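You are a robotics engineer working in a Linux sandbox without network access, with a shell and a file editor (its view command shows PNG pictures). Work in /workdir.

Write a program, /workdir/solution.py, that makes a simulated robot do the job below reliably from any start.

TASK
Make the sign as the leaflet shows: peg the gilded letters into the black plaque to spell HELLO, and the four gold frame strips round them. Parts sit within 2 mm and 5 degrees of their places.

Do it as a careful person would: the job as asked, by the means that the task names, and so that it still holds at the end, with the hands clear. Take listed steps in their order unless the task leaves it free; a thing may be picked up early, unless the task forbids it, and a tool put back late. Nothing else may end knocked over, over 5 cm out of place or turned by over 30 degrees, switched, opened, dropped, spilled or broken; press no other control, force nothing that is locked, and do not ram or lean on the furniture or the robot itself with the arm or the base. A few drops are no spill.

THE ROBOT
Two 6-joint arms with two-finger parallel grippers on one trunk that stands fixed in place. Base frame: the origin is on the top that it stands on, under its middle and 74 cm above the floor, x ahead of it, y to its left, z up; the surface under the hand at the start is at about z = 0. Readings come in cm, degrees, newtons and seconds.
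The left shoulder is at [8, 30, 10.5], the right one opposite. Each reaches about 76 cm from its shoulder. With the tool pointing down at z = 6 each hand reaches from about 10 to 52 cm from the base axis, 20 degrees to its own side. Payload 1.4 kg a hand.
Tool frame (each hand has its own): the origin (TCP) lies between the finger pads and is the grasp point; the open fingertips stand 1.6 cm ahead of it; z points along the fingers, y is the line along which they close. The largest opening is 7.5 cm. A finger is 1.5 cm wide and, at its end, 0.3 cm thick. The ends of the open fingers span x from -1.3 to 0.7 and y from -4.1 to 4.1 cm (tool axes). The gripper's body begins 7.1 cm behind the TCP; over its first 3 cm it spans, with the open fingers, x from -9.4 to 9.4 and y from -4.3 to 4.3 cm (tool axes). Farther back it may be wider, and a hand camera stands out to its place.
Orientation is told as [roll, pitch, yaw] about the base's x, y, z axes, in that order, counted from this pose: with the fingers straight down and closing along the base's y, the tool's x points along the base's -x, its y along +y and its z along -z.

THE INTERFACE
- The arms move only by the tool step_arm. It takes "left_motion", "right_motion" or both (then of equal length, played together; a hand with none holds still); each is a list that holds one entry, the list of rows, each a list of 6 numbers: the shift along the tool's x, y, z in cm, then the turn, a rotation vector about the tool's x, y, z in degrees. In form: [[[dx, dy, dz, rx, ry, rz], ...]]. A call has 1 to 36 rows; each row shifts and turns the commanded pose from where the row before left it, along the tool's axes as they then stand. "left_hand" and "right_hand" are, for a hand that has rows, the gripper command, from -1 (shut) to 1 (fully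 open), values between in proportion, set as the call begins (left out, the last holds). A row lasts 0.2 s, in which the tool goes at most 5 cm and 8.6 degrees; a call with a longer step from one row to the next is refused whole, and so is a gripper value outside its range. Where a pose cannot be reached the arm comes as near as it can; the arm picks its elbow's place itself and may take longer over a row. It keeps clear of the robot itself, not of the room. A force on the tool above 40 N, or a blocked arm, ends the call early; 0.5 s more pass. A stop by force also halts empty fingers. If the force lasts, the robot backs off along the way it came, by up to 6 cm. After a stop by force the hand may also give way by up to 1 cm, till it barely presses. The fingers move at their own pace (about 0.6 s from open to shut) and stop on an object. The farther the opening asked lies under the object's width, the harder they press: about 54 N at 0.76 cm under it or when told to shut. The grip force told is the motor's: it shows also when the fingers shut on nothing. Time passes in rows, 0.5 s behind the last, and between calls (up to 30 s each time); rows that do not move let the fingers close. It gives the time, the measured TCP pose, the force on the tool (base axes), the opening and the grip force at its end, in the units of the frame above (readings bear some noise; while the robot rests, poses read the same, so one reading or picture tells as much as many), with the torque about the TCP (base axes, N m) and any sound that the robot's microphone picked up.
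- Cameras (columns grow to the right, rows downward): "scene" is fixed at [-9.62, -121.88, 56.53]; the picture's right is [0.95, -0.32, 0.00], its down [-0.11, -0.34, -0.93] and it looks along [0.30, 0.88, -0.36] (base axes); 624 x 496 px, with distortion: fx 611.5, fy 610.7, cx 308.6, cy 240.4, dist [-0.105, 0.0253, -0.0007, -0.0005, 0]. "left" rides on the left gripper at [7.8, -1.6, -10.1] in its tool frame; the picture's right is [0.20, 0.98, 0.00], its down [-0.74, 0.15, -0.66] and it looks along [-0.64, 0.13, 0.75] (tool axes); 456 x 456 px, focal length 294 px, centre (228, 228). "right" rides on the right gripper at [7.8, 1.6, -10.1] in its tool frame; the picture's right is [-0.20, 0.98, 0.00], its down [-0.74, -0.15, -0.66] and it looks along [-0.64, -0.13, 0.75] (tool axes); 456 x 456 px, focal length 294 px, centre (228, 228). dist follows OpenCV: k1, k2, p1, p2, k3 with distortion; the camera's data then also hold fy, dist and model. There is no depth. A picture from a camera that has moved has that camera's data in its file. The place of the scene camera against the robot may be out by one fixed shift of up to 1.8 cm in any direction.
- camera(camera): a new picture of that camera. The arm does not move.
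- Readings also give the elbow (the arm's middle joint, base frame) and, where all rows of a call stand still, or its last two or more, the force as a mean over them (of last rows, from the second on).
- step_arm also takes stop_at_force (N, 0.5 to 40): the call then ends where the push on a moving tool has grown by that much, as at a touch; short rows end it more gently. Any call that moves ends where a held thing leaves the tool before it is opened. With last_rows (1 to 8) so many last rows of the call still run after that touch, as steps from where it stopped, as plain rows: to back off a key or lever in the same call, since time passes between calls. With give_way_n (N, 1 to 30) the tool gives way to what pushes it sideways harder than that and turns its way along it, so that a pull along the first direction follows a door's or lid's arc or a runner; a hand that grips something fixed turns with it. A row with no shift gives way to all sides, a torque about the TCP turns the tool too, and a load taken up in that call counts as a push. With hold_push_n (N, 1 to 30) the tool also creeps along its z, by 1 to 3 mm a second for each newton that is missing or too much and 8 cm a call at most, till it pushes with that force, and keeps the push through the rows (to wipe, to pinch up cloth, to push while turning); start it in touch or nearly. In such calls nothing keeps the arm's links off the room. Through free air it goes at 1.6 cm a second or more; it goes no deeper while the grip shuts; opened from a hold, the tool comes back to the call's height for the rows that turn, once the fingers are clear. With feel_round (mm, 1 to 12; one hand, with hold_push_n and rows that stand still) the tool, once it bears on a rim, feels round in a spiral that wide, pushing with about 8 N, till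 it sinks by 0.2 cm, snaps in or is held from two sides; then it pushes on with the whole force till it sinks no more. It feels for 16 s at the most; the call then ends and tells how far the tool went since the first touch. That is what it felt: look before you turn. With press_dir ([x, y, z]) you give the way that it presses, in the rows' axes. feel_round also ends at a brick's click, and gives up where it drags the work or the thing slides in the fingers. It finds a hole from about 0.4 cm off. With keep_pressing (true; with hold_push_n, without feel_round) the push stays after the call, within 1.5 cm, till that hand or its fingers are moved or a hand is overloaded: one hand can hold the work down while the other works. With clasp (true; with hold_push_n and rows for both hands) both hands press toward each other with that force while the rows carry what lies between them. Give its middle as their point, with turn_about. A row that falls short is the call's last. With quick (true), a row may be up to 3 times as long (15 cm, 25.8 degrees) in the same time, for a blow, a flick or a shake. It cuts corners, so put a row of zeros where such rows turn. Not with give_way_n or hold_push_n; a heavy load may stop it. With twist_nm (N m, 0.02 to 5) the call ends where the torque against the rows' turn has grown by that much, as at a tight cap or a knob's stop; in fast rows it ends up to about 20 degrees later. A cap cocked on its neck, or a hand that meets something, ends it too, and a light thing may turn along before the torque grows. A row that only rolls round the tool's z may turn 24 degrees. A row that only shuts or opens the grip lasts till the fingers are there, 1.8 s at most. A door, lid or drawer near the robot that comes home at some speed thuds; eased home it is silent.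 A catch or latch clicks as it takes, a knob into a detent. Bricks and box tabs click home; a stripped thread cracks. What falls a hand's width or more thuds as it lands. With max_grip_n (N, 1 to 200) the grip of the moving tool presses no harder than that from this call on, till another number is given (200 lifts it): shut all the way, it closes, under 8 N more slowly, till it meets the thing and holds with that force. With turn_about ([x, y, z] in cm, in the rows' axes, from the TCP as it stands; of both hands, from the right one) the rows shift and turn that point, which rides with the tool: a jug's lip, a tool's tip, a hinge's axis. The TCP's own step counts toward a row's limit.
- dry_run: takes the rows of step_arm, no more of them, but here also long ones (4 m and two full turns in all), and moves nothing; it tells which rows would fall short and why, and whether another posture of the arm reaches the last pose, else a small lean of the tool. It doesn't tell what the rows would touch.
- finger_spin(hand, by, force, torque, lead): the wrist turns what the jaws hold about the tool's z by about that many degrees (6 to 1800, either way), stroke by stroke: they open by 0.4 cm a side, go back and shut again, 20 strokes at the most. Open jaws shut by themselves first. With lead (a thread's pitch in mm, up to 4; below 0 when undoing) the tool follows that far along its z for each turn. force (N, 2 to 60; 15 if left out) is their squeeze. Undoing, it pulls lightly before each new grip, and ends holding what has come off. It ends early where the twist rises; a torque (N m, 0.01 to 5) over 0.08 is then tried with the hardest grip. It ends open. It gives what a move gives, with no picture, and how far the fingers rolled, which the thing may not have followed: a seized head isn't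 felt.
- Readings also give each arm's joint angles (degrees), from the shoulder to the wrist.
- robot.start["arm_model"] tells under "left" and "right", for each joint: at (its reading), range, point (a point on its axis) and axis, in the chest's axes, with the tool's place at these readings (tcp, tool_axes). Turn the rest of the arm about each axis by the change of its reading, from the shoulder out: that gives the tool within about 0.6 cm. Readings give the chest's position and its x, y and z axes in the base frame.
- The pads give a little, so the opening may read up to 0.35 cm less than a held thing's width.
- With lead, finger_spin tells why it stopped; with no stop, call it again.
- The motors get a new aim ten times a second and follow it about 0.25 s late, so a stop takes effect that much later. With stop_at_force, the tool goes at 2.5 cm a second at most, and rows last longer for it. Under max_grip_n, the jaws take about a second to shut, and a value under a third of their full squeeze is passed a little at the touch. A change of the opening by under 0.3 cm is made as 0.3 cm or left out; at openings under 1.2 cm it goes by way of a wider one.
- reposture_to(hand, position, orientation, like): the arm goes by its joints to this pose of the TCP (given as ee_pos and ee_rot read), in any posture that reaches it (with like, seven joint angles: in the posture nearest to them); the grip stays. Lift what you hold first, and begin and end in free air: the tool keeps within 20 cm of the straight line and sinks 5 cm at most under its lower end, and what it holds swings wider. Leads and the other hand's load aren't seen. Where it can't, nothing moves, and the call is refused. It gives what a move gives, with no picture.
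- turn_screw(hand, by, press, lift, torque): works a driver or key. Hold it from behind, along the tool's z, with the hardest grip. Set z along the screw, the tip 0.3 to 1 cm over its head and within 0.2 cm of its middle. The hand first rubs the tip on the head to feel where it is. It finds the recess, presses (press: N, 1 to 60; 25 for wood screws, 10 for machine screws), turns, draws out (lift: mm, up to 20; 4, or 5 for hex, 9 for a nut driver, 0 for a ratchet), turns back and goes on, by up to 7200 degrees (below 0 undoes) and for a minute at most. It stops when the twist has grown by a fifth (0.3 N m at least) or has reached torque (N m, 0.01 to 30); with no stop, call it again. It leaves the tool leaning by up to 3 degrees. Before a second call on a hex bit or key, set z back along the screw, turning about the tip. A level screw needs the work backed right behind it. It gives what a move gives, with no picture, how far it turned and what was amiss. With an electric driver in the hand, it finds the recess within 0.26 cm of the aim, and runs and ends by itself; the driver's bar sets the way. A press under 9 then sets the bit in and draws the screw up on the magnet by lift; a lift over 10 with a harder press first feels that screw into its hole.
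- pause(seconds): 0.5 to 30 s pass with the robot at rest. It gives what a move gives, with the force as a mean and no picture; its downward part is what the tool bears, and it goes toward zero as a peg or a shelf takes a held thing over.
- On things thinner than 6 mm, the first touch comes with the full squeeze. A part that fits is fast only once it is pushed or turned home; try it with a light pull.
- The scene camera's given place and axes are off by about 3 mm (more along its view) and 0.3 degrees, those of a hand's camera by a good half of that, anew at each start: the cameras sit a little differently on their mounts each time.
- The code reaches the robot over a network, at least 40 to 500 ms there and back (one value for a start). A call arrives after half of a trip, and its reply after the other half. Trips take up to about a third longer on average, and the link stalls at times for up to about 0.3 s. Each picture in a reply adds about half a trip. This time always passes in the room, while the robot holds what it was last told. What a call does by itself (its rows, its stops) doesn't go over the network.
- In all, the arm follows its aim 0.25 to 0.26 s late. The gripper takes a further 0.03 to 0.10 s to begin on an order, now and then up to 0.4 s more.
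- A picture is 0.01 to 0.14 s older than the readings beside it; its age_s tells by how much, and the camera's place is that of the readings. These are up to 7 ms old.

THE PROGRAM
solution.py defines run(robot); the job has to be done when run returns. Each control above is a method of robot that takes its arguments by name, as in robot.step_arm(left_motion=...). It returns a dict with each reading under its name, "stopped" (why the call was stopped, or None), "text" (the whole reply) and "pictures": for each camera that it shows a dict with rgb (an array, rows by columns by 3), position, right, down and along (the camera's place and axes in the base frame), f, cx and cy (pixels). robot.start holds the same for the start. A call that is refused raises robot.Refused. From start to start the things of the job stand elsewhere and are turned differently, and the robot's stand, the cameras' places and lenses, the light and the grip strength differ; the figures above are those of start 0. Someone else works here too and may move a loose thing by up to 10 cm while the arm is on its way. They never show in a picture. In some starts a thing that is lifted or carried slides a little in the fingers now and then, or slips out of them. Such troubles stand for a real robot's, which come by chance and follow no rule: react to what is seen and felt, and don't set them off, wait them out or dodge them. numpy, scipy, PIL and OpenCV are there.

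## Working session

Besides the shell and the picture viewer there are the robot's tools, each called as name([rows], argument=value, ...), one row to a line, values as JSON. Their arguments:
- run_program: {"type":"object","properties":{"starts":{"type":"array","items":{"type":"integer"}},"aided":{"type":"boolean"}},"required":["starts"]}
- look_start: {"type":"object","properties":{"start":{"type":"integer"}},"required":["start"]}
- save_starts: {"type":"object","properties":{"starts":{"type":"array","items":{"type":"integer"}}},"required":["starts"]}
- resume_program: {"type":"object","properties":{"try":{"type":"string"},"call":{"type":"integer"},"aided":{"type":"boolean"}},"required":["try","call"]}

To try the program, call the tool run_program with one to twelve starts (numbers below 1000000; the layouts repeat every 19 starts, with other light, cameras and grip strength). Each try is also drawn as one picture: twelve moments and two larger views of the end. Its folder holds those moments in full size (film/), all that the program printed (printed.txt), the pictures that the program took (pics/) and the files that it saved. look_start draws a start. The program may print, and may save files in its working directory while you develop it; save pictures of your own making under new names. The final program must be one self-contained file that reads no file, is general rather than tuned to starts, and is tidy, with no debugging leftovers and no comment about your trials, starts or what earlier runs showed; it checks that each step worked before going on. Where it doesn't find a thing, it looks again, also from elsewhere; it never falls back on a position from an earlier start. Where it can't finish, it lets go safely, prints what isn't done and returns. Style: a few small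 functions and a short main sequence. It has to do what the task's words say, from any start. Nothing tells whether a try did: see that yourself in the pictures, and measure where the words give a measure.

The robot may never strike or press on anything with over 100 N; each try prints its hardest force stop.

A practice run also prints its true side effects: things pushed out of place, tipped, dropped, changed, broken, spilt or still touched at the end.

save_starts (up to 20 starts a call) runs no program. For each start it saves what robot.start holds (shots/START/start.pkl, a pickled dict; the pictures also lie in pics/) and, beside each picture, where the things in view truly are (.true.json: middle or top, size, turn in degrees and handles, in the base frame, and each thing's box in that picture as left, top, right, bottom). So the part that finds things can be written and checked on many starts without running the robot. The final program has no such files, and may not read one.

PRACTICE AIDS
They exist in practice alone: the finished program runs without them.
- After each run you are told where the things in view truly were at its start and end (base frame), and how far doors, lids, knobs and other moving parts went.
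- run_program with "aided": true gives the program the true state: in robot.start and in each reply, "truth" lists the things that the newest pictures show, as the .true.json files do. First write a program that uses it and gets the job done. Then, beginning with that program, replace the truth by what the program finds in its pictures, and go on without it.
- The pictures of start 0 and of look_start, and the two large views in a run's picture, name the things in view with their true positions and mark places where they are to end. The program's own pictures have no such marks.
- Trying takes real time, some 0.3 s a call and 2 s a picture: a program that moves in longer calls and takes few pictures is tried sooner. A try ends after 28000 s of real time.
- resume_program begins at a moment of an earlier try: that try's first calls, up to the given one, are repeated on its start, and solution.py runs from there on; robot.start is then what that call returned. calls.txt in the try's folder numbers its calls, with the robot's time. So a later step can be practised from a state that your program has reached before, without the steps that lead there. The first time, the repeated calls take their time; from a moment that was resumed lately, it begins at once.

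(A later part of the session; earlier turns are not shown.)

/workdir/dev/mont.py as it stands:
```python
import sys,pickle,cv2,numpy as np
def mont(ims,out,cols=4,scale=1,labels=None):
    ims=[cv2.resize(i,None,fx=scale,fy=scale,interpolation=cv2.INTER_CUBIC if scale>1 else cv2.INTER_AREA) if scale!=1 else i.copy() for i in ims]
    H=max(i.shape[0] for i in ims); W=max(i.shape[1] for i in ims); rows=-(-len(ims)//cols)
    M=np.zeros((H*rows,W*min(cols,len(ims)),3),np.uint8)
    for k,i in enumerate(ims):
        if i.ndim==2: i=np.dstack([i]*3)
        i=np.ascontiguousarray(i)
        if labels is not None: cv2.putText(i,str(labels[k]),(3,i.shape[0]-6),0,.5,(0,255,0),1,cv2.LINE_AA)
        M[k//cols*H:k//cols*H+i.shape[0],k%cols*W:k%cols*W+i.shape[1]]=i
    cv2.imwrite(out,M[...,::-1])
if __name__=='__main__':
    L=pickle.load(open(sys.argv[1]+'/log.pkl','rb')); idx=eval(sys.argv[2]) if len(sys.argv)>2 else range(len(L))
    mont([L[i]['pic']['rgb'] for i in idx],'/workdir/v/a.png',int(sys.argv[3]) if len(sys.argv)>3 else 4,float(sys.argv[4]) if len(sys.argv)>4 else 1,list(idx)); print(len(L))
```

```bash
cd /workdir && cat src/d_vision.py src/e_robot.py
```

```text
# ------------------------------------------------------------------------------------------ vision


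def ramp(value, low, high):
    return np.clip((value - low) / (high - low), 0, 1).astype(np.float32)


def colour_ratios(rgb):
    """log(red / green) and log(green / blue) of each pixel."""
    return -np.diff(np.log(cv2.GaussianBlur(rgb.astype(np.float32), (0, 0), 0.8) + 8), axis=2)


def white_point(rgb):
    """The colour ratios of the grey table and walls."""
    ratios = colour_ratios(rgb)
    grey = (np.abs(ratios) < (0.17, 0.27)).all(2) & (rgb[..., 1] > 70) & (rgb.max(2) < 250)
    return np.median(ratios[grey], 0)


def lookup(image, pixels):
    """The image's values at an array of pixel positions."""
    where = pixels.reshape(-1, pixels.shape[-2], 2).astype(np.float32)
    values = cv2.remap(image, where, None, cv2.INTER_LINEAR, borderMode=cv2.BORDER_REPLICATE)
    return values.reshape(pixels.shape[:-1] + image.shape[2:])


class View:
    """A hand-camera picture, with where its camera stood and what each pixel looks like."""

    def __init__(self, picture, camera, tool, width, white):
        self.rgb, self.camera, self.tool = picture["rgb"], camera, tool
        self.focal, self.centre = picture["f"], np.array([picture["cx"], picture["cy"]]) - 0.5
        self.image = self.rgb.astype(np.float32)
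        red, yellow = np.moveaxis(colour_ratios(self.rgb) - white, 2, 0)
        gilt = yellow - 1.5 * red
        self.maps = {"magenta": ramp(red - yellow, 0.25, 0.75) * ramp(red, 0.1, 0.2),
                     "gold": ramp(gilt, 0.12, 0.3) * ramp(yellow, 0.25, 0.4),
                     "peg": ramp(red, 0.1, 0.2) * ramp(-gilt, -0.04, 0.04) * ramp(yellow - red, -0.45, -0.2),
                     "black": ramp(-red, -0.12, -0.04) * ramp(-self.image[..., 1], -115, -85)}
        self.glare = ramp(self.image.min(2), 215, 235) * ramp(self.image.max(2), 245, 252)
        self.free = np.zeros(self.rgb.shape[:2], np.float32)
        self.free[3:335, 3:-3] = 1
        self.cover_fingers(tool, width)

    def votes(self, colour):
        """What each pixel says for or against a part of that colour; glare says little."""
        return (np.maximum(self.maps[colour], 0.3 * self.glare) - 0.4) * self.free

    def project(self, points):
        local = (np.asarray(points, float) - self.camera[:3, 3]) @ self.camera[:3, :3]
        return local[..., :2] / np.maximum(local[..., 2:], 0.5) * self.focal + self.centre

    def rays(self, pixels):
        flat = (np.asarray(pixels, float) - self.centre) / self.focal
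        return unit(np.concatenate([flat, np.ones_like(flat[..., :1])], -1)) @ self.camera[:3, :3].T

    def on_level(self, pixels, height):
        """Where the pixels' rays meet a level plane."""
        rays = self.rays(pixels)
        return self.camera[:3, 3] + rays * (height - self.camera[2, 3]) / np.minimum(rays[..., 2:], -0.05)

    def paint(self, image, hulls, value, margin=0):
        """Fills the outline of each convex set of points."""
        for hull in hulls:
            if (hull - self.camera[:3, 3]).dot(self.camera[:3, 2]).min() > 0.5:
                outline = cv2.convexHull(np.round(self.project(hull) * 16).astype(np.int32))
                cv2.fillConvexPoly(image, outline, value, cv2.LINE_8, 4)
                if margin:
                    cv2.polylines(image, [outline], True, value, 2 * margin, cv2.LINE_8, 4)
        return image

    def cover_fingers(self, tool, width, margin=3):
        hulls = [[(x, sign * (width / 2 + t), z) for z, back, front, thick in FINGER[k:k + 2]
                  for x in (back, front) for t in (0, thick)] for k in range(len(FINGER) - 1) for sign in (-1, 1)]
        self.paint(self.free, apply(tool, hulls), 0, margin)

    def cover(self, shape, T, margin=3):
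        self.paint(self.free, [apply(T, prism.corners) for prism in shape.body + shape.dowels], 0, margin)


def visible_edges(shape, T, view):
    """Edge samples in sight: place, pixel, pixel normal, and the step in the part's colour across them."""
    point, tangent, left, right = np.moveaxis(shape.edges, 1, 0)
    eye = at(inv(T), view.camera[:3, 3])
    sight = unit(eye - point)
    facing = np.stack([(left * sight).sum(1), (right * sight).sum(1)], 1)
    creased = (left * right).sum(1) < 0.8
    keep = (facing.max(1) > 0) & (creased | (facing.min(1) < 0)) & (np.abs((tangent * sight).sum(1)) < 0.97)
    for prism in shape.body + shape.dowels:
        keep &= ~prism.hides(point, eye)
    place = apply(T, point)
    pixel = view.project(place)
    keep &= lookup(view.free, pixel) > 0.99
    along = unit(view.project(apply(T, point + 0.01 * tangent)) - pixel)
    step = np.diff(ramp(facing, 0.05, 0.3), axis=1)[:, 0] * (point[:, 2] > -1e-6)
    return place[keep], pixel[keep], (along[:, ::-1] * (-1, 1))[keep], step[keep]


def edge_offsets(view, colour, pixel, normal, step, spread):
    """How far off along its normal each edge shows, and how clearly.

    A wide spread searches the part's colour map, a narrow one the picture itself.
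    """
    offsets = np.arange(-np.ceil(2.5 * spread) - 1.5, np.ceil(2.5 * spread) + 2, 1.0 if spread > 2 else 0.5)
    line = pixel[:, None] + offsets[:, None] * normal[:, None]
    beside = (normal[:, ::-1] * (-1, 1))[:, None]
    if spread > 2:
        strength = np.maximum(np.gradient(lookup(view.maps[colour], line), axis=1) * step[:, None], 0) * 3
    else:
        profile = np.mean([lookup(view.image, line + k * beside) for k in (-1.5, 0, 1.5)], 0)
        change = norm(profile[:, 3:] - profile[:, :-3], axis=2)
        strength = np.maximum(change - 3, 0) / (25 + 0.25 * profile.mean((1, 2))[:, None])
        offsets, line = offsets[1:-2] + 0.25, line[:, 1:-2]
    strength = strength * lookup(view.free, line)
    padded = np.pad(strength, ((0, 0), (1, 1)), constant_values=np.inf)
    peaks = (strength > padded[:, :-2]) & (strength >= padded[:, 2:])
    merit = np.where(peaks, np.tanh(strength), 0) * np.exp(-0.5 * (offsets / spread) ** 2)
    rows, best = np.arange(len(pixel)), np.clip(merit.argmax(1), 1, len(offsets) - 2)
    before, top, after = (strength[rows, best + k] for k in (-1, 0, 1))
    fraction = np.clip(0.5 * (after - before) / np.maximum(2 * top - before - after, 1e-6), -0.5, 0.5)
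    return offsets[best] + fraction * (offsets[1] - offsets[0]), merit.max(1)


Fit = collections.namedtuple("Fit", "pose clarity evidence showing")


def fit_pose(shape, T, views, spreads=(6, 4, 3, 2, 1.5, 1.2, 1, 1), frame=None, slack=(3, 3, 3, 40, 40, 40)):
    """Moves a model onto its edges in the views, each of which may be off by a pixel or two against the others.

    `slack` is how far the pose may be expected to be off, along and about the axes of `frame`.
    """
    frame = shift(at(T, shape.middle)) if frame is None else frame
    start, views, total = T, [copy.copy(view) for view in views], np.zeros(6 + 2 * len(views))
    prior = np.diag(np.r_[slack, [1 if len(views) > 1 else 1e-3] * 2 * len(views)] ** -2.0)
    for spread in spreads:
        matrix, vector, merits = prior.copy(), -prior @ total, [np.zeros(1)]
        for k, view in enumerate(views):
            place, pixel, normal, step = visible_edges(shape, T, view)
            if len(place) < 6:
                continue
            offset, merit = edge_offsets(view, shape.colour, pixel, normal, step, spread)
            moved = apply(frame @ twist(np.eye(6) * 1e-3) @ inv(frame), place)
            slope = np.zeros((len(total), len(place)))
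            slope[:6], slope[6 + 2 * k:8 + 2 * k] = ((view.project(moved) - pixel) * normal).sum(2) * 1e3, normal.T
            weighted = slope * merit / spread ** 2
            matrix, vector = matrix + weighted @ slope.T, vector + weighted @ offset
            merits.append(merit)
        change = np.linalg.solve(matrix, vector)
        total = np.r_[untwist(twist(change[:6]) @ twist(total[:6])), total[6:] + change[6:]]
        T = frame @ twist(total[:6]) @ inv(frame) @ start
        for view, drift in zip(views, change[6:].reshape(-1, 2)):
            view.centre = view.centre + drift
    merits, (agreement, showing) = np.concatenate(merits), colour_match(shape, T, views)
    return Fit(T, merits.mean(), np.array([(merits - 0.25).sum(), agreement]), showing)


def colour_match(shape, T, views):
    """How far the colours bear a pose out, in square cm, and the share of the body that shows its colour."""
    score = seen = expected = 0.0
    for view in views:
        body, pegs = ([apply(T, prism.corners) for prism in prisms] for prisms in (shape.body, shape.dowels))
        eye = at(inv(T), view.camera[:3, 3])
        labels = np.zeros(view.free.shape, np.uint8)
        for hulls, label in [(pegs, 2), (body, 1)][::1 if eye[2] > 0 else -1]:
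            view.paint(labels, hulls, label)
        labels[view.free < 1] = 0
        own = view.votes(shape.colour)[labels == 1]
        wood = np.minimum(view.maps["peg"][labels == 2], 1 - view.maps[shape.colour][labels == 2])
        score += (own.sum() + 2 * (wood - 0.5).sum()) * (norm(eye) / view.focal) ** 2
        seen, expected = seen + (own + 0.4).sum(), expected + len(own)
    return score, seen / max(expected, 150)


def rough_scores(shape, poses, views, maps):
    """For many poses at once, the votes of the pixels that the part would cover."""
    total = 0
    for view, votes in zip(views, maps):
        local = (inv(view.camera) @ poses).astype(np.float32)
        x, y, z = np.moveaxis(local[:, :3, :3] @ shape.patches.T + local[:, :3, 3:], 1, 0)
        facing = np.maximum(unit(inv(local)[:, :3, 3]).astype(np.float32) @ shape.areas.T, 0)
        pixels = np.stack([x, y], -1) * (view.focal / z[..., None]) + view.centre.astype(np.float32)
        total = total + (lookup(votes, pixels) * facing).sum(1)
    return total


def search(shape, poses, views, keep, axes):
    """The best few unlike poses that trial and error makes of these, turning them about the given axes."""
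    maps = [cv2.GaussianBlur(view.votes(shape.colour), (0, 0), 2) for view in views]
    spread = np.r_[0.3, 0.3, 0.3, np.multiply(axes, 45 / shape.length)]
    for count, step in ((12, 1), (6, 0.7), (3, 0.5), (2, 0.35), (2, 0.25), (1, 0)):
        poses = poses[np.argsort(-rough_scores(shape, poses, views, maps))[:60 * keep]]
        poses = poses[unlike(shape, poses, count * keep)]
        moves = RANDOM.normal(0, step, (len(poses), 24, 6)) * spread
        moves[:, 0] = 0
        if step:
            poses = (poses[:, None] @ twist(moves)).reshape(-1, 4, 4)
    return poses


def unlike(shape, poses, count):
    """The places in the list of the first poses that are not turned much like an earlier one."""
    chosen, fresh = [], np.ones(len(poses), bool)
    while fresh.any() and len(chosen) < count:
        chosen.append(fresh.argmax())
        for twin in shape.twins:
            fresh &= (poses[:, :3, :3] * (poses[chosen[-1]] @ twin)[:3, :3]).sum((1, 2)) < 2.75
    return chosen


# ------------------------------------------------------------------------------------------- robot

FRICTION = np.array([0.06, 0.15, 0.14, 0.45, 0.6, 0.57])
# How far an arm may differ from its drawing: base pose, joint zeros, sag per N m and camera mount.
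DOUBT = np.repeat([0.7, 0.5, 2, 0.5, 0.15, 0.3, 0.2], [3, 3, 6, 4, 2, 1, 3])


def between(start, goal, count):
    """Poses along the straight way from one pose to another, without the first."""
    parts = np.arange(1, count + 1)[:, None] / count
    return pose(start[:3, :3] @ rot(parts * rotvec(inv(start) @ goal)), start[:3, 3] + parts * (goal - start)[:3, 3])


class Arm:
    """One arm: what its motors read, where that truly puts the hand, and its moves."""

    def __init__(self, robot, name, side):
        self.robot, self.name, self.side = robot, name, side
        self.errors, self.load, self.grip = np.zeros(len(DOUBT)), None, 1.0
        self.read(robot.start)
        self.command = self.joints
        picture = robot.start["pictures"][name]
        axes = np.transpose([picture[key] for key in ("right", "down", "along")])
        self.mount = inv(self.tool()) @ pose(rot(rotvec(axes)), picture["position"])
        self.white = white_point(picture["rgb"])

    def read(self, reply):
        turn = Rotation.from_euler("xyz", reply[self.name + "_ee_rot"], degrees=True).as_matrix()
        self.joints = solve_joints(self.side, pose(turn @ FINGERS_DOWN, reply[self.name + "_ee_pos"]))
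        self.width, self.squeeze = reply[self.name + "_grip_width"], reply[self.name + "_grasp_force"]
        self.force = np.array(reply[self.name + "_force"])

    def slack(self, q):
        return self.errors[6:12] + joint_loads(q) * np.r_[0, self.errors[12:16], 0]

    def tool(self, q=None):
        """The tool's true pose at these joint readings, or at the present ones."""
        q = self.joints if q is None else q
        return twist(self.errors[:6]) @ link_frames(self.side, q + self.slack(q))[-1]

    def camera(self):
        """The camera's true pose in the tool's frame."""
        return self.mount @ twist(self.errors[16:])

    def joints_for(self, T):
        """The joint readings at which the tool truly has this pose."""
        q = solve_joints(self.side, inv(twist(self.errors[:6])) @ T)
        return q - self.slack(q - self.slack(q))

    def look(self):
        picture, tool = self.robot.camera(camera=self.name)["pictures"][self.name], self.tool()
        return View(picture, tool @ self.camera(), tool, self.width, self.white)

    def play(self, path, **options):
        """Commands a row for each joint position; returns why the move was cut short, if it was."""
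        tools = link_frames(self.side, np.vstack([self.command, path]))[-1]
        rows = untwist(inv(tools[:-1]) @ tools[1:])
        for k in range(0, len(rows), 36):
            reply = self.robot.step_arm(**{self.name + "_motion": [rows[k:k + 36].tolist()]}, **options)
            self.read(reply)
            if reply["stopped"]:
                self.command = self.joints
                return reply["stopped"]
        self.command = path[-1]

    def sweep(self, corners):
        """Moves through joint positions, at a pace that suits the load."""
        corners = np.vstack([self.command] + corners)
        fine = np.vstack([np.linspace(a, b, 100, endpoint=False) for a, b in zip(corners, corners[1:])] + [corners[-1]])
        tools = link_frames(self.side, fine)[-1]
        steps = untwist(inv(tools[:-1]) @ tools[1:])
        rows = np.max([norm(steps[:, :3], axis=1) / 4, norm(steps[:, 3:], axis=1) / 7.5,
                       np.abs(np.diff(fine, axis=0)).max(1) / 9], 0) * (1.3 if self.load else 1)
        clock = np.r_[0, np.cumsum(rows)]
        count = int(clock[-1]) + 2
        ticks = np.r_[np.arange(count - 1) + 0.5, count - 1, count - 1] * clock[-1] / (count - 1)
        return self.play(np.transpose([np.interp(ticks, clock, column) for column in fine.T]))

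    def glide(self, goal, step=1.0, **options):
        """Moves the tool in a straight line, leading each joint by its friction."""
        gap = untwist(inv(self.tool()) @ goal)
        count = int(max(norm(gap[:3]), norm(gap[3:]) / 4) / step) + 1
        path = self.joints_for(between(self.tool(), goal, count))
        leads = [self.command - self.joints]
        for change in np.diff(np.vstack([self.joints, path]), axis=0):
            way = np.sign(change)
            lead = way * np.clip(way * leads[-1], 0.8 * FRICTION, FRICTION + 0.6)
            leads.append(np.where(np.abs(change) > 0.06 / count, lead, leads[-1]))
        return self.play((path + leads[1:])[np.r_[:count, -1]], **options)

    def settle(self, goal, points=((0, 0, 0), (3, 0, 0), (0, 3, 0)), tolerance=0.06):
        """Nudges the tool until these points of it are where the goal has them."""
        for _ in range(6):
            if norm(apply(self.tool(), points) - apply(goal, points), axis=1).max() < tolerance:
                break
            self.glide(goal)

    def open_to(self, width, **options):
        self.grip = float(np.clip(2 * width / OPEN - 1, -1, 1))
        return self.play([self.command], **{self.name + "_hand": self.grip}, **options)

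    def distance(self, points):
        """How far points are from this arm and what it holds."""
        local = apply(inv(self.tool()), points.reshape(-1, 3)).astype(np.float32)
        centres, radii = arm_balls(self.side, self.joints + self.slack(self.joints))
        gaps = [norm(local - at(inv(self.tool()), centre).astype(np.float32), axis=1) - radius
                for centre, radius in zip(centres, radii)]
        gaps += [body_distance(local, self.side), finger_distance(local, self.width)]
        if self.load:
            gaps.append(self.load.shape.distance(apply(inv(self.load.in_hand), local)))
        return np.min(gaps, 0).reshape(points.shape[:-1])
```

```bash
cd /workdir && cat src/f_room.py src/g_calibration.py src/h_survey.py
```

```text
# -------------------------------------------------------------------------------------------- room

LOOKS = orientations(8)
HEADROOM = 7.0
# The project board with its blocks and rails, in the plaque's frame, and the plaque itself.
BOARD = [((-36, -7.4, -3), (36, 18.6, -1.3)), ((-34, -3, -3), (-20.8, 13.5, -0.3)),
         ((19.5, -3.9, -3), (25.5, 3.1, -0.3)), ((-8.4, 9, -3), (-7.6, 17, -0.3)), ((7.6, 9, -3), (8.4, 17, -0.3)),
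         ((21, 7.25, -3), (30, 8.15, -0.3)), ((21, 14.25, -3), (30, 15.15, -0.3)), ((-15, -5.6, -3), (15, 5.6, 0))]
LEAFLET = ((0, -21.5, 0), (20, 21.5, 31))
LEAFLET_LEAN = 29


def boxes_distance(points, T, boxes):
    local = apply(inv(T), points.reshape(-1, 3)).astype(np.float32)
    return np.min([box_distance(local, *box) for box in boxes], 0).reshape(points.shape[:-1])


class Cell:
    """The two arms and what is known of the things round them."""

    def __init__(self, robot):
        self.arms = [Arm(robot, "left", 1), Arm(robot, "right", -1)]
        self.plaque = self.leaflet = None
        self.parts = []

    def other(self, arm):
        return self.arms[arm is self.arms[0]]

    def tall_distance(self, points):
        """How far points are from the trunk and the leaflet, or from where the latter may stand."""
        trunk = boxes_distance(points, pose(), [((-30, -5, 0), (5, 5, 90))])
        if self.leaflet is None:
            return np.minimum(trunk, 0.9 * (44 + 0.5 * points[..., 2] - points[..., 0]))
        return np.minimum(trunk, boxes_distance(points, self.leaflet, [LEAFLET]))

    def ground_distance(self, points):
        return np.minimum(points[..., 2], boxes_distance(points, self.plaque, BOARD))

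    def air_gap(self, arm, q, alone=False):
        """The clearance of the arm and its load on their way over the parts, at each joint position."""
        points = hand_points(arm.side, OPEN, 3)
        if arm.load:
            points = np.vstack([points, apply(arm.load.in_hand, arm.load.shape.skin[::4])])
        centres, radii = arm_balls(arm.side, q + arm.errors[6:12])
        points = np.concatenate([apply(arm.tool(q), points), centres[:, 5:]], 1)
        gaps = np.minimum(self.tall_distance(points), points[..., 2] - HEADROOM + 2)
        if not alone:
            gaps = np.minimum(gaps, self.other(arm).distance(points) - 1)
        gaps[:, 5 - len(radii):] -= radii[5:]
        own = norm(points[:, :5 - len(radii), None] - centres[:, None, :6], axis=3) - radii[:6]
        return np.minimum(np.minimum(gaps.min(1), own.min((1, 2))), joint_margin(q))


def route(cell, arm, goal):
    """The corners of a free way to a joint position, or None."""
    start = arm.joints
    need = min(2, cell.air_gap(arm, np.array([start, goal])).min() - 0.3)

    def free(a, b):
        path = np.linspace(a, b, int(np.abs(b - a).max() / 4) + 3)
        return all(cell.air_gap(arm, part).min() > need for part in (path[2::5], path))

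    if free(start, goal):
        return [goal]
    reached = [[[start]], [[goal]]]
    for spread in np.linspace(10, 50, 150):
        via = start + (goal - start) * RANDOM.uniform() + RANDOM.normal(0, spread, 6)
        via = np.clip(via, LIMITS[:, 0] + 4, LIMITS[:, 1] - 4)
        if cell.air_gap(arm, via[None])[0] < 2:
            continue
        links = [next((way + [via] for way in ways[:5] if free(way[-1], via)), None) for ways in reached]
        if all(links):
            return links[0][1:] + links[1][-2::-1]
        for ways, link in zip(reached, links):
            ways += [link] if link else []


def travel(cell, arm, goal):
    corners = route(cell, arm, goal)
    if corners is None:
        raise Setback("there is no free way for the arm")
    stopped = arm.sweep(corners)
    if stopped:
        raise Setback(stopped)


def park(cell, arm):
    """Takes the hand out to its own side, clear of the work."""
    goal = arm.joints_for(pose(rot(60 * arm.side * Z) @ rot(-25 * Y) @ FINGERS_DOWN, (17, 49 * arm.side, 22)))
    if np.abs(goal - arm.joints).max() > 8:
        travel(cell, arm, goal)


def in_sight(cameras, points):
    """Which points each camera would show beyond its fingers."""
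    x, y, z = np.moveaxis(apply(inv(cameras), points), -1, 0)
    return (np.abs(x) < 0.72 * z) & (y > -0.73 * z) & (y < -0.17 * z) & (z < 52)


def viewpoints(arm, points, distance):
    """Joint positions from which the camera has all the points in sight, and its way of looking from each."""
    camera = arm.camera()
    ray = camera[:3, :3] @ unit(np.array([0, -0.43, 1]))
    turns = rot(RANDOM.normal(0, 20, 3)) @ LOOKS
    turns = turns[turns[:, 2] @ ray < -0.45]
    aims = camera[:3, 3] + ray * distance * RANDOM.uniform(1, 1.2, (len(turns), 1))
    tools = pose(turns, np.mean(points, 0) - (turns @ aims[..., None])[..., 0])
    keep = in_sight(tools @ camera, points).all(1) & (joint_margin(solve_joints(arm.side, tools)) > 0)
    q = arm.joints_for(tools[keep])
    return q[joint_margin(q) > 4], (turns[keep] @ ray)[joint_margin(q) > 4]


def look_from(cell, arm, options, costs):
    """Takes a picture from the cheapest of the joint positions that the arm can get to."""
    order = np.argsort(costs + 0.1 * np.abs(options - arm.joints).max(1))
    for k in range(0, len(order), 20):
        batch = options[order[k:k + 20]]
        for q in batch[cell.air_gap(arm, batch) > 2][:2]:
            corners = route(cell, arm, q)
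            if corners and not arm.sweep(corners):
                return arm.look()
    raise Setback("there is no place to look from")


# ------------------------------------------------------------------------------------- calibration


def dark_spots(view):
    """The middles of the small dark patches on a dark ground."""
    grey = view.image.mean(2)
    ground = cv2.medianBlur(grey.astype(np.uint8), 21).astype(np.float32)
    depth = 1 - (cv2.GaussianBlur(grey, (0, 0), 0.7) + 3) / (ground + 3)
    _, _, stats, middles = cv2.connectedComponentsWithStats(((depth > 0.25) & (ground < 90)).astype(np.uint8))
    round_ = (stats[:, 4] > 5) & (stats[:, 4] < 250) & (stats[:, 2:4].max(1) < 2.5 * stats[:, 2:4].min(1))
    black = cv2.blur(view.maps["black"], (13, 13))
    return middles[round_ & (lookup(view.free, middles) > 0.99) & (lookup(black, middles) > 0.35)]


def sight_plaque(view):
    """The plaque's pose as its holes show it, with the word running to the robot's right, or None."""
    spots = dark_spots(view)
    if not 8 < len(spots) < 60:
        return None
    places, best = view.on_level(spots, PLAQUE_TOP), (0, None)
    for turn in rot(np.arange(-180, 0, 2)[:, None] * Z):
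        shifts = (places[:, None] - HOLES @ turn.T).astype(np.float32)
        trials = shifts[:, 2:8].reshape(-1, 3)
        votes = np.maximum(1 - norm(trials[:, None, None] - shifts, axis=3).min(1) / 1.2, 0).sum(1)
        if votes.max() > best[0]:
            best = votes.max(), pose(turn, trials[votes.argmax()])
    T = best[1]
    for reach in (12, 8, 5, 3, 1.5, 1):
        misses = norm(view.project(apply(T, HOLES))[:, None] - spots, axis=2)
        found = misses.min(1) < reach
        if found.sum() < 9 or reach < 2 and found[10:].sum() < 3:
            return None
        holes, pixels = HOLES[found], spots[misses.argmin(1)[found]]
        T = T @ twist(least_squares(lambda x: (view.project(apply(T @ twist(x), holes)) - pixels).ravel(),
                                    np.zeros(6), loss="soft_l1").x)
    return T if angle(T[:3, 2], Z) < 12 else None


def fingertip_pixel(grey, guess):
    """The top of the dark fingertip that shows near the guessed pixel."""
    left, top = np.round(guess).astype(int) - (18, 16)
    patch = cv2.resize(grey[top:top + 40, left:left + 36], None, fx=4, fy=4, interpolation=cv2.INTER_CUBIC)
    dark = patch < (np.percentile(patch, 5) + np.median(patch[:40])) / 2
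    count, labels = cv2.connectedComponents(dark.astype(np.uint8))
    rows, columns = np.nonzero(labels == np.bincount(labels[-1], minlength=count + 1)[1:].argmax() + 1)
    if len(rows) < 100:
        return guess
    return np.array([columns[rows < rows[6] + 16].mean(), rows[6]]) / 4 - 0.375 + (left, top)


def fit_arms(cell, sightings):
    """Finds the errors of both arms, and the plaque's place, that make all pictures of it agree."""
    data, first = [], cell.plaque
    for arm in cell.arms:
        joints, views, plaques = zip(*sightings[arm])
        tips = FINGERTIP * [[1, -1, 1], [1, 1, 1]] + np.outer([-0.5, 0.5], arm.width * Y)
        grey = np.percentile([view.image.max(2) for view in views], 75, axis=0).astype(np.float32)
        pixels = np.array([fingertip_pixel(grey, p) for p in views[0].project(apply(views[0].tool, tips))])
        data.append((arm, np.array(joints), np.array(plaques), tips, (pixels - views[0].centre) / views[0].focal))

    def misfits(x):
        cell.plaque = first @ twist(np.r_[x[:2], 0, 0, 0, x[2]])
        rows = []
        for (arm, joints, plaques, tips, rays), errors in zip(data, x[3:].reshape(2, -1)):
            arm.errors = errors
            off = untwist(inv(cell.plaque) @ arm.tool(joints) @ arm.camera() @ plaques)
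            local = apply(inv(arm.camera()), tips)
            rows += [(off / (0.05, 0.05, 0.06, 0.25, 0.15, 0.12)).ravel(), errors / DOUBT,
                     (local[:, :2] / local[:, 2:] - rays).ravel() / 0.0012]
        return np.concatenate(rows)

    start = np.concatenate([np.zeros(3)] + [arm.errors for arm in cell.arms])
    rough = least_squares(misfits, start, max_nfev=4).x
    misfits(least_squares(misfits, rough, loss="soft_l1", f_scale=2, max_nfev=10).x)


def level(T):
    return pose(rot(np.degrees(np.arctan2(T[1, 0], T[0, 0])) * Z), (T[0, 3], T[1, 3], PLAQUE_TOP))


def find_plaque(cell, arm):
    for centre in grid([28, 20, 38], [0, 12, -12]):
        area = grid([-6, 6], [-16, 16], [PLAQUE_TOP]) + np.r_[centre, 0]
        options, sights = viewpoints(arm, area, 34)
        found = sight_plaque(look_from(cell, arm, options, angle(sights, -Z)))
        if found is not None:
            return level(found)
    raise Setback("the plaque is nowhere to be seen")


def sight_plaque_often(cell, arm, count):
    """Pictures of the plaque from unlike postures: joints, view and the plaque in the camera's frame."""
    sightings, tried = [], [arm.joints]
    while len(sightings) < count:
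        if len(tried) > 3 * count:
            raise Setback("the plaque's holes do not show")
        holes = HOLES[HOLES[:, 0] * (len(tried) % 3 - 1) > -4]
        options, sights = viewpoints(arm, apply(cell.plaque, holes), RANDOM.uniform(22, 30))
        novelty = norm(options[:, None] - np.array(tried), axis=2).min(1)
        view = look_from(cell, arm, options, 2 * np.maximum(angle(sights, -Z) - 45, 0) - 0.3 * novelty)
        tried.append(arm.joints)
        found = sight_plaque(view)
        if found is not None:
            sightings.append((arm.joints, view, inv(view.camera) @ found))
    return sightings


def calibrate(cell):
    sightings = {}
    for arm in cell.arms:
        park(cell, cell.other(arm))
        if cell.plaque is None:
            cell.plaque = find_plaque(cell, arm)
        sightings[arm] = sight_plaque_often(cell, arm, 13)
    fit_arms(cell, sightings)


# ------------------------------------------------------------------------------------------ survey

TURNS = orientations(20)
# The printed letters along the leaflet's lower row, as strokes: to the left of its middle, and up the sheet.
PRINTS = [((19, 4.6), (19.6, 7)), ((16.7, 6), (15.9, 8.5)), ((2.5, 6.4), (-2.1, 5.4)), ((-5.7, 8.1), (-10.2, 7.2)),
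          ((-13.5, 6.9), (-18.5, 6.7))]


def scan(cell, arm, spots):
    """Pictures that between them show these spots of the table."""
    views = []
    park(cell, cell.other(arm))
    while len(spots):
        target = spots[norm(spots - arm.tool()[:3, 3], axis=1).argmax()]
        near = spots[norm(spots - target, axis=1) < 25].mean(0)
        options, sights = map(np.vstack, zip(*(viewpoints(arm, [aim], 31) for aim in (target, near))))
        seen = in_sight(arm.tool(options) @ arm.camera(), spots)
        gain = seen @ np.exp(-norm(spots - target, axis=1) / 30)
        try:
            views.append(look_from(cell, arm, options, np.maximum(angle(sights, -Z) - 25, 0) - 2 * gain))
            spots = spots[~in_sight(views[-1].camera, spots)]
        except Setback:
            pass
        spots = spots[norm(spots - target, axis=1) > 1]
    return views


def sample(views, colour, points, blur):
    """For each view the colour's strength at the points, and whether the view shows them."""
    for view in views:
        pixels = view.project(points)
        ahead = (points - view.camera[:3, 3]) @ view.camera[:3, 2] > 8
        yield lookup(cv2.GaussianBlur(view.maps[colour], (0, 0), blur), pixels), lookup(view.free, pixels) * ahead


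def find_leaflet(cell, views):
    """The pose of the leaflet's foot, from the row of printed letters near it."""
    prints = np.vstack([np.linspace((0, *a), (0, *b), 3) for a, b in PRINTS])
    best = np.array([24.0, 0, 0])
    for step, reach, blur in ((0.8, (9, 14, 4), 6), (0.2, (4, 4, 4), 3)):
        trials = best + grid(*[np.arange(-k, k + 1) for k in reach]) * step * (1, 1, 2.5)
        stands = pose(rot((90 + trials[:, 2:]) * Z), trials[:, [1, 0, 2]] * (1, 1, 0) - PLAQUE_TOP * Z)
        stands = cell.plaque @ stands @ pose(rot(LEAFLET_LEAN * Y))
        strength, shown = np.moveaxis(list(sample(views, "magenta", apply(stands, prints), blur)), 1, 0)
        scores = ((np.minimum(strength, 0.4) * shown).sum(0) / (shown.sum(0) + 0.5)).mean(1)
        best = trials[scores.argmax()]
    return stands[scores.argmax()] if scores.max() > 0.15 else None


def top_view(cell, views, colour):
    """A map of the table's loose things of that colour, and the place of each of its cells."""
    places = grid(np.arange(0, 66, 0.4), np.arange(-66, 66, 0.4), [2]).reshape(165, -1, 3)
    total = weights = 1e-6
    for view, (strength, shown) in zip(views, sample(views, colour, places, 1)):
        clear = np.ones_like(view.free)
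        if cell.leaflet is not None:
            sheet = [grid([0], (y, y + 7), (z, z + 3)) for y in range(-21, 21, 7) for z in range(3, 30, 3)]
            view.paint(clear, apply(cell.leaflet, sheet), 0)
        for part in cell.parts:
            view.paint(clear, [apply(part.pose, prism.corners) for prism in part.shape.body], 0, 4)
        pixels = view.project(places)
        weight = shown * lookup(clear * (1 - 0.9 * view.glare), pixels) * unit(view.camera[:3, 3] - places)[..., 2] ** 6
        total, weights = total + strength * weight, weights + weight
    return np.float32(total / (weights + 0.01)), places


def bar(length, width, turn):
    """A filter that averages a map over a bar turned by that angle."""
    reach = np.arange(-int(length / 0.8) - 1, int(length / 0.8) + 2) * 0.4
    local = grid(reach, reach, [0]) @ rot(turn * Z)
    inside = ramp(-box_distance(local, (-length / 2, -width / 2, -1), (length / 2, width / 2, 1)), -0.2, 0.2)
    return inside.reshape(len(reach), -1) / inside.sum()


def leads(cell, views):
    """Where unknown parts seem to lie: the names they may have, and a rough pose."""
    found = []
    for colour, kinds in (("magenta", [("HELO", 3, 3, 0.15)]), ("gold", [(["long strip"], 28, 0.8, 0.55),
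                                                                       (["short strip"], 9.5, 0.8, 0.45)])):
        image, places = top_view(cell, views, colour)
        for names, length, width, least in kinds:
            turns = np.arange(0, 180, 2 if length > 3 else 180)
            filters = [bar(length, width, turn) for turn in turns]
            for _ in range(8):
                matches = np.array([cv2.filter2D(image, -1, kernel) for kernel in filters])
                best = np.unravel_index(matches.argmax(), matches.shape)
                if matches[best] < least:
                    break
                T = pose(rot(turns[best[0]] * Z), places[best[1:]])
                found.append((names, T))
                half = np.array([length, width, 1]) / 2
                image[box_distance(apply(inv(T), places), -half, half) < (1.2 if length > 3 else 2.2)] = 0
    return found


def strip_guesses(shape, T, views):
    """A strip near a rough pose, on each of its faces and either way round."""
    moves = RANDOM.normal(0, 1, (1000, 6)) * (0.7, 0.6, 0.7, 0, 130 / shape.length, 50 / shape.length)
    best = search(shape, T @ twist(moves) @ shift(-shape.middle), views, 1, (0, 1, 1))[0]
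    across = unit(np.cross(Z, best[:3, 0]))
    axis = pose(np.transpose([best[:3, 0], across, np.cross(best[:3, 0], across)]), at(best, shape.middle))
    rolls = pose(rot(np.arange(0, 360, 90)[:, None] * X)) @ shift(-shape.middle)
    return np.vstack([axis @ rolls, axis @ HALF_TURN @ rolls])


def letter_guesses(shape, T, views):
    """The likeliest poses of a letter near a rough place."""
    places = T[:3, 3] + grid(span(-2.5, 2.5, 0.3), span(-2.5, 2.5, 0.3), span(-1.3, 2.5, 0.3))
    votes = sum(np.log(strength + 0.02) * shown for strength, shown in sample(views, shape.colour, places, 16))
    return search(shape, pose(TURNS, places[votes.argmax()]) @ shift(-shape.patches.mean(0)), views, 4, (1, 1, 1))


def recognise(cell, names, T, views):
    """The best fits of the named parts near a rough pose, as (score, name, fit), the best first."""
    fits = []
    for name in names:
        shape = SHAPES[name]
        for start in (strip_guesses if shape.colour == "gold" else letter_guesses)(shape, T, views):
            slack = (1, 0.5, 0.5, 1, 10, 10) if shape.colour == "gold" else (1, 1, 1, 30, 30, 30)
            fit = fit_pose(shape, start, views, frame=start @ shift(shape.middle), slack=slack)
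            fits.append((name, fit_pose(shape, fit.pose, views, (2, 1.5, 1.2, 1, 1))))
    return fits
```

```bash
cd /workdir && cat dev/lib.py dev/t26.py dev/x4.py dev/lay.py && ls runs dev
```

```text
import glob,pickle,sys,time
sys.path.insert(0,'/workdir/dev')
exec(compile(''.join(open(f).read() for f in sorted(glob.glob('/workdir/src/*.py'))),'sol','exec'))
from mont import mont
np.set_printoptions(precision=2,suppress=True,linewidth=170)
def overlay(view,items,scale=3,half=55,centre=None):
    sh,T=items[0]; c=view.project(at(T,sh.middle) if centre is None else centre).round().astype(int); c=np.clip(c,half,455-half)
    im=cv2.resize(np.clip((view.rgb/255.)**.75*280,0,255).astype(np.uint8)[c[1]-half:c[1]+half,c[0]-half:c[0]+half],None,fx=scale,fy=scale,interpolation=cv2.INTER_CUBIC)
    for sh,T in items:
        for p in visible_edges(sh,T,view)[1]:
            cv2.circle(im,tuple((((p-c+half+.5)*scale-.5)*4).round().astype(int)),3,(0,255,0),-1,cv2.LINE_AA,2)
    return im

def log(*a): print(*a)
def records(d):
    f=open(d+'/rec.pkl','rb'); out=[]
    while True:
        try: out.append(pickle.load(f))
        except EOFError: return out
def decoded(r):
    return dict(r,pictures={c:dict(p,rgb=cv2.imdecode(p['rgb'],1)) for c,p in r['pictures'].items()})
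class Diverged(BaseException): pass
class Replay:
    class Refused(Exception): pass
    def __init__(s,d,stop=10**9): s.R=records(d); s.start=decoded(s.R[0][2]); s.k=0; s.stop=stop; s.last=s.start
    def __getattr__(s,name):
        def call(**kw):
            s.k+=1
            if s.k>=min(len(s.R),s.stop) or s.R[s.k][0]!=name: raise Diverged(s.k)
            r=s.R[s.k][2]
            if 'refused' in r: raise s.Refused(r['refused'])
            s.last=decoded(r); return s.last
        return call
def unplain(x):
    if isinstance(x,tuple) and x[0]=='view':
        v=View.__new__(View); v.__dict__.update(x[1]); return v
    return [unplain(y) for y in x] if isinstance(x,list) else x
def kept(f): return unplain(pickle.load(open(f,'rb')))
def dataset(d):
    R=records(d)
    def mk(x):
        if isinstance(x,tuple) and x[0]=='view':
            x=x[1]; v=View(decoded(R[x['call']][2])['pictures'][x['arm']],x['camera'],x['tool'],x['width'],x['white']); v.arm=x['arm']; return v
        return [mk(y) for y in x] if isinstance(x,list) else x
    S,out,truth=mk(pickle.load(open(d+'/views.pkl','rb')))
    return S,out,truth,pickle.load(open(d+'/cal.pkl','rb'))[2]
def bright(v): return np.clip((v.rgb/255.)**.75*280,0,255).astype(np.uint8)
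def true_frame(truth,P):
    t=[t for t in truth if 'plaque' in t['name']][0]
    return P@inv(pose(rot(t['yaw']*Z),(*t['centre'][:2],2.4)))
exec(open('/workdir/dev/lib.py').read())
nv=int(sys.argv[1][0]); RES=[]
for d in sys.argv[2:]:
  S,out,truth,P=dataset(d); W=true_frame(truth,P); cell=Cell(Replay(d)); cell.plaque=P; cell.leaflet=find_leaflet(cell,S)
  Ls=leads(cell,S)
  for t,V in out:
    c=at(W,t['centre']); names,T=min(Ls,key=lambda l:norm(l[1][:3,3]-c)); t0=time.time(); V=V[:nv]
    if "strip" not in t["name"] and len(sys.argv[1])>1: continue
    F=recognise(cell,names,T,V); F.sort(key=lambda f:-(f[1].evidence[0]/10+f[1].evidence[1])); o=[]; shown=[]
    for n,f in F:
        sh=SHAPES[n]
        if any(n==m and len(unlike(sh,np.array([f.pose,g.pose]),2))<2 for m,g in shown): continue
        shown.append((n,f)); gap=cell.ground_distance(apply(f.pose,sh.skin)).min()
        if len(o)<3: o.append(f"{n[:2]} t{angle(f.pose[:3,2],Z):3.0f} d{norm(at(f.pose,.3*Z)-c):.1f} e{f.evidence[0]:4.0f} c{f.evidence[1]:4.1f} g{gap:4.1f}")
    print(d[-2:],f"t{t['tilt']:3d}",' | '.join(o),f'{F[0][1].clarity:.2f} {F[0][1].showing:.2f}',round(time.time()-t0,1))
    if F[0][1].clarity<.55 or abs(angle(F[0][1].pose[:3,2],Z)-t['tilt'])>5: RES+=[overlay(v,[(SHAPES[F[0][0]],F[0][1].pose)],*((2.5,72) if 'long' not in t['name'] else (1.2,150)))[:200 if 'long' in t['name'] else 400] for v in V]
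if RES: mont(RES[:16],'v/a.png',nv)
def plain(x): return ('view', {k: v for k, v in x.__dict__.items() if k in ('camera', 'tool', 'call', 'width', 'white', 'arm')}) if isinstance(x, View) else [plain(y) for y in x] if isinstance(x, (list, tuple)) else x
def run(robot):
    cell = Cell(robot); truth = {}
    look = Arm.look
    def lk(arm):
        v = look(arm); v.call, v.width, v.white, v.arm = _T[1], arm.width, arm.white, arm.name
        for t in robot.last.get('truth', []): truth[(t['name'], tuple(t['centre']))] = t
        return v
    Arm.look = lk
    calibrate(cell); log('calibrated', untwist(cell.plaque), [a.errors for a in cell.arms])
    pickle.dump(([a.errors for a in cell.arms], [a.mount for a in cell.arms], cell.plaque), open('cal.pkl', 'wb'))
    spots = grid(span(10, 56, 4), span(-56, 56, 4), [2]); S = []
    for arm in cell.arms[::-1]:
        mine = spots[(spots[:, 1] * arm.side >= 0) & (norm(spots[:, :2] - (6, 30 * arm.side), axis=1) > 8)]
        S += scan(cell, arm, mine); log('scan', len(S))
    L = [t for t in truth.values() if 'leaflet' in t['name']][0]
    cell.leaflet = pose(rot((L['yaw'] + 90) * Z), (*L['centre'][:2], 0)) @ shift((-8.3, 0, 0)) @ pose(rot(LEAFLET_LEAN * Y))
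    out = []
    for t in sorted([t for t in truth.values() if 'letter' in t['name'] or 'strip' in t['name']], key=lambda t: -t['centre'][1]):
        c = np.array(t['centre']) + RANDOM.normal(0, .5, 3); arm = cell.arms[int(c[1] < 0)]; park(cell, cell.other(arm))
        half = t['size'][0] / 2 if 'strip' in t['name'] else 0; ax = rot(t['yaw'] * Z) @ X
        pts = np.vstack([c + s * half * ax + grid(*[[-1.2, 1.2] if half else [-2.5, 2.5]] * 3) for s in (-1, 1)])
        views, seen = [], []
        for k in range(4):
            o, s = viewpoints(arm, pts, 21 if half < 10 else 28)
            if half: s = unit(s - .7 * np.outer(s @ ax, ax))
            cost = 2 * np.maximum(angle(s, -Z) - 50, 0) - (np.minimum(angle(s[:, None], np.array(seen)).min(1), 55) if seen else 0)
            try: v = look_from(cell, arm, o, cost)
            except Setback as e: log('no view', t, len(o)); continue
            views.append(v); d = unit(c - v.camera[:3, 3]); seen.append(unit(d - .7 * (d @ ax) * ax) if half else d)
        out.append((t, views))
    pickle.dump(plain((S, out, list(truth.values()))), open('views.pkl', 'wb'))
    for arm in cell.arms: park(cell, arm)
import json,glob
for s in range(19):
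    seen={}
    for f in glob.glob(f'shots/{s}/pics/*.true.json'):
        for t in json.load(open(f))['things']:
            seen[(t['name'],tuple(t['centre']))]=t
    o=[]
    for (n,c),t in sorted(seen.items()):
        k={'gilded letter':'l','long frame strip':'LS','short frame strip':'ss','black sign plaque':'P'}.get(n)
        if k: o.append(f"{k}({c[0]:.0f},{c[1]:.0f},{c[2]:.1f} y{t['yaw']:.0f} t{t['tilt']})")
    print(s,' '.join(o))
dev:
build.sh
e1.py
e2.py
e3.py
ex.py
fake.py
hook.py
kin.py
lay.py
lib.py
mont.py
res3.py
t1.py
t10.py
t11.py
t12.py
t13.py
t14.py
t15.py
t16.py
t17.py
t18.py
t19.py
t2.py
t20.py
t21.py
t22.py
t23.py
t24.py
t25.py
t26.py
t3.py
t4.py
t5.py
t6.py
t7.py
t8.py
t9.py
x1.py
x2.py
x3.py
x4.py

runs:
002_start3
003_start3
005_start3
006_start3
007_start12
007_start16
007_start9
008_start3
009_start3
010_start3
011_start3
012_start0
012_start13
012_start15
```

```bash
cd /workdir && python dev/lay.py | head -230
```

```text
0 P(30,-5,1.8 y-90 t0) l(18,28,1.1 y-165 t180) l(26,-37,2.2 y0 t0) l(38,16,2.4 y-23 t4) l(47,34,0.8 y21 t90) LS(41,-5,2.4 y-90 t0) LS(45,-8,2.4 y-83 t0) ss(37,-29,2.3 y-147 t4) ss(41,-45,1.1 y166 t180)
1 P(30,5,1.8 y-90 t0) l(25,40,1.7 y169 t16) l(25,28,2.2 y-175 t0) l(35,44,1.8 y68 t90) l(42,-31,1.6 y20 t26) l(45,44,1.1 y-1 t17) LS(41,5,2.4 y-90 t0) LS(46,5,2.4 y90 t0) ss(35,-21,2.3 y4 t2) ss(36,-14,2.3 y-174 t2)
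2 P(30,-5,1.8 y-90 t0) l(19,19,1.1 y-177 t17) l(20,4,1.1 y171 t0) l(25,-36,2.2 y-160 t0) l(47,33,1.1 y-89 t17) l(54,24,1.1 y11 t180) LS(41,-5,2.4 y-90 t0) LS(46,-5,2.4 y90 t0) ss(39,-39,2.2 y155 t0) ss(40,-29,1.7 y-92 t90)
3 P(30,-5,1.8 y-90 t0) l(20,24,1.1 y165 t15) l(28,35,1.1 y101 t17) l(29,-38,2.2 y124 t0) l(36,36,1.1 y-151 t0) l(52,20,1.1 y-80 t17) LS(41,-5,2.4 y-90 t0) LS(46,-5,2.4 y90 t0) ss(37,-44,1.3 y136 t97) ss(38,-24,1.7 y161 t90)
4 P(30,5,1.8 y-90 t0) l(23,40,1.7 y38 t15) l(25,29,2.3 y79 t3) l(28,-28,2.2 y122 t0) l(38,46,1.8 y-67 t90) l(48,38,1.7 y-128 t14) LS(41,5,2.4 y-90 t0) LS(46,5,2.4 y90 t0) ss(33,-20,2.4 y37 t0) ss(38,-27,2.2 y-160 t0)
5 P(30,5,1.8 y-90 t0) l(25,26,2.2 y-174 t0) l(28,43,1.6 y141 t26) l(45,44,1.1 y116 t17) l(47,35,2.2 y-156 t17) LS(41,5,2.4 y-90 t0) LS(46,5,2.4 y90 t0) ss(36,-28,1.7 y-88 t90) ss(46,-27,2.2 y-155 t0)
6 P(30,-15,1.8 y-90 t0) l(19,9,1.1 y-55 t18) l(28,24,1.8 y17 t90) l(35,-44,2.2 y17 t17) l(44,23,1.8 y85 t90) l(48,10,1.7 y49 t14) LS(40,-17,2.4 y95 t0) LS(46,-15,2.4 y90 t0) ss(18,-38,1.1 y-130 t180) ss(49,-40,1.7 y11 t14)
7 P(30,-5,1.8 y-90 t0) l(19,9,1.1 y-156 t17) l(26,35,1.1 y19 t0) l(37,34,1.1 y72 t17) l(42,-38,2.2 y94 t0) l(51,30,1.8 y16 t90) LS(41,-5,2.4 y-90 t0) LS(46,-5,2.4 y90 t0) ss(24,-36,1.7 y156 t90) ss(46,-28,2.3 y-177 t4)
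8 P(30,-5,1.8 y-90 t0) l(23,18,1.7 y-108 t14) l(26,-34,2.2 y-165 t17) l(30,35,1.1 y94 t17) l(38,34,1.1 y-74 t17) l(47,22,2.2 y-34 t17) LS(41,-5,2.4 y-90 t0) LS(46,-5,2.4 y90 t0) ss(37,-48,0.6 y165 t90) ss(43,-23,2.2 y178 t0)
9 P(30,0,1.8 y-90 t0) l(26,-31,2.2 y41 t0) l(29,44,1.8 y-61 t90) l(42,40,1.1 y-171 t0) l(47,33,1.7 y-126 t12) LS(41,0,2.4 y-90 t0) LS(46,0,2.4 y90 t0) ss(20,-22,1.1 y-103 t0) ss(36,-33,2.2 y-63 t0)
10 P(30,5,1.8 y-90 t0) l(22,28,1.6 y-76 t29) l(22,-16,1.7 y-132 t18) l(34,44,1.1 y34 t16) l(37,25,2.2 y45 t17) l(52,35,1.1 y13 t17) LS(41,5,2.4 y-90 t0) LS(46,5,2.4 y90 t0) ss(32,-26,1.7 y-160 t90) ss(46,-30,1.7 y-91 t16)
11 P(25,0,1.8 y-90 t0) l(32,38,1.6 y-11 t28) l(41,-34,2.2 y164 t0) l(44,26,1.7 y-88 t14) l(45,35,1.8 y-175 t90) LS(36,0,2.4 y-90 t0) LS(44,-4,1.7 y87 t3) ss(19,-23,1.7 y120 t90) ss(29,-32,1.7 y3 t90)
12 P(30,0,1.8 y-90 t0) l(18,13,1.8 y-13 t90) l(23,25,1.7 y-120 t16) l(26,43,1.8 y-51 t90) l(31,24,2.4 y-90 t0) l(32,-32,2.2 y-158 t0) LS(41,0,2.4 y-90 t0) LS(46,0,2.4 y90 t0) ss(40,-30,1.7 y101 t90) ss(48,-36,1.7 y-109 t90)
13 P(30,10,1.8 y-90 t0) l(20,42,1.1 y-164 t0) l(28,48,1.5 y-44 t37) l(38,-24,2.2 y-170 t0) l(40,52,1.8 y-58 t90) l(52,40,1.1 y9 t17) LS(41,10,2.4 y-90 t0) LS(51,9,1.1 y87 t180) ss(28,-23,2.2 y-51 t0) ss(45,-17,2.4 y119 t0)
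14 P(30,5,1.8 y-90 t0) l(20,2,1.1 y165 t18) l(20,-18,1.1 y3 t17) l(27,43,1.6 y162 t26) l(40,45,1.1 y98 t17) l(46,28,2.3 y-81 t3) LS(41,5,2.4 y-90 t0) LS(47,2,2.1 y79 t3) ss(37,-26,2.2 y-95 t0) ss(48,-25,1.6 y-56 t29)
15 P(30,5,1.8 y-90 t0) l(20,12,1.1 y-10 t0) l(22,34,1.5 y175 t37) l(31,44,1.8 y90 t90) l(37,44,1.7 y9 t49) LS(41,5,2.4 y-90 t0) LS(46,5,2.4 y90 t0) ss(29,-26,2.2 y-21 t0) ss(49,-26,1.7 y-152 t96)
16 P(25,0,1.8 y-90 t0) l(15,2,1.1 y40 t18) l(15,18,1.1 y68 t17) l(26,40,1.1 y14 t17) l(39,33,2.3 y-171 t19) l(45,-27,1.5 y-173 t37) LS(37,-3,2.4 y92 t0) LS(40,0,2.4 y90 t0) ss(26,-33,2.2 y13 t0) ss(29,-18,2.2 y0 t0)
17 P(30,5,1.8 y-90 t0) l(20,16,1.1 y50 t17) l(25,43,1.1 y-103 t0) l(33,24,2.2 y-118 t6) l(41,-33,1.1 y-132 t17) l(46,32,2.3 y73 t18) LS(41,5,2.4 y-90 t0) LS(46,5,2.4 y90 t0) ss(31,-26,2.2 y-76 t0) ss(40,-19,2.4 y19 t0)
18 P(25,-10,1.8 y-90 t0) l(13,26,1.1 y-178 t180) l(14,15,1.1 y110 t17) l(38,-46,1.7 y154 t18) l(40,25,1.9 y-24 t21) l(46,16,1.6 y33 t26) LS(37,-10,2.4 y-94 t0) LS(40,-10,2.4 y90 t0) ss(28,-44,2.2 y169 t0) ss(44,-34,1.7 y9 t14)
```

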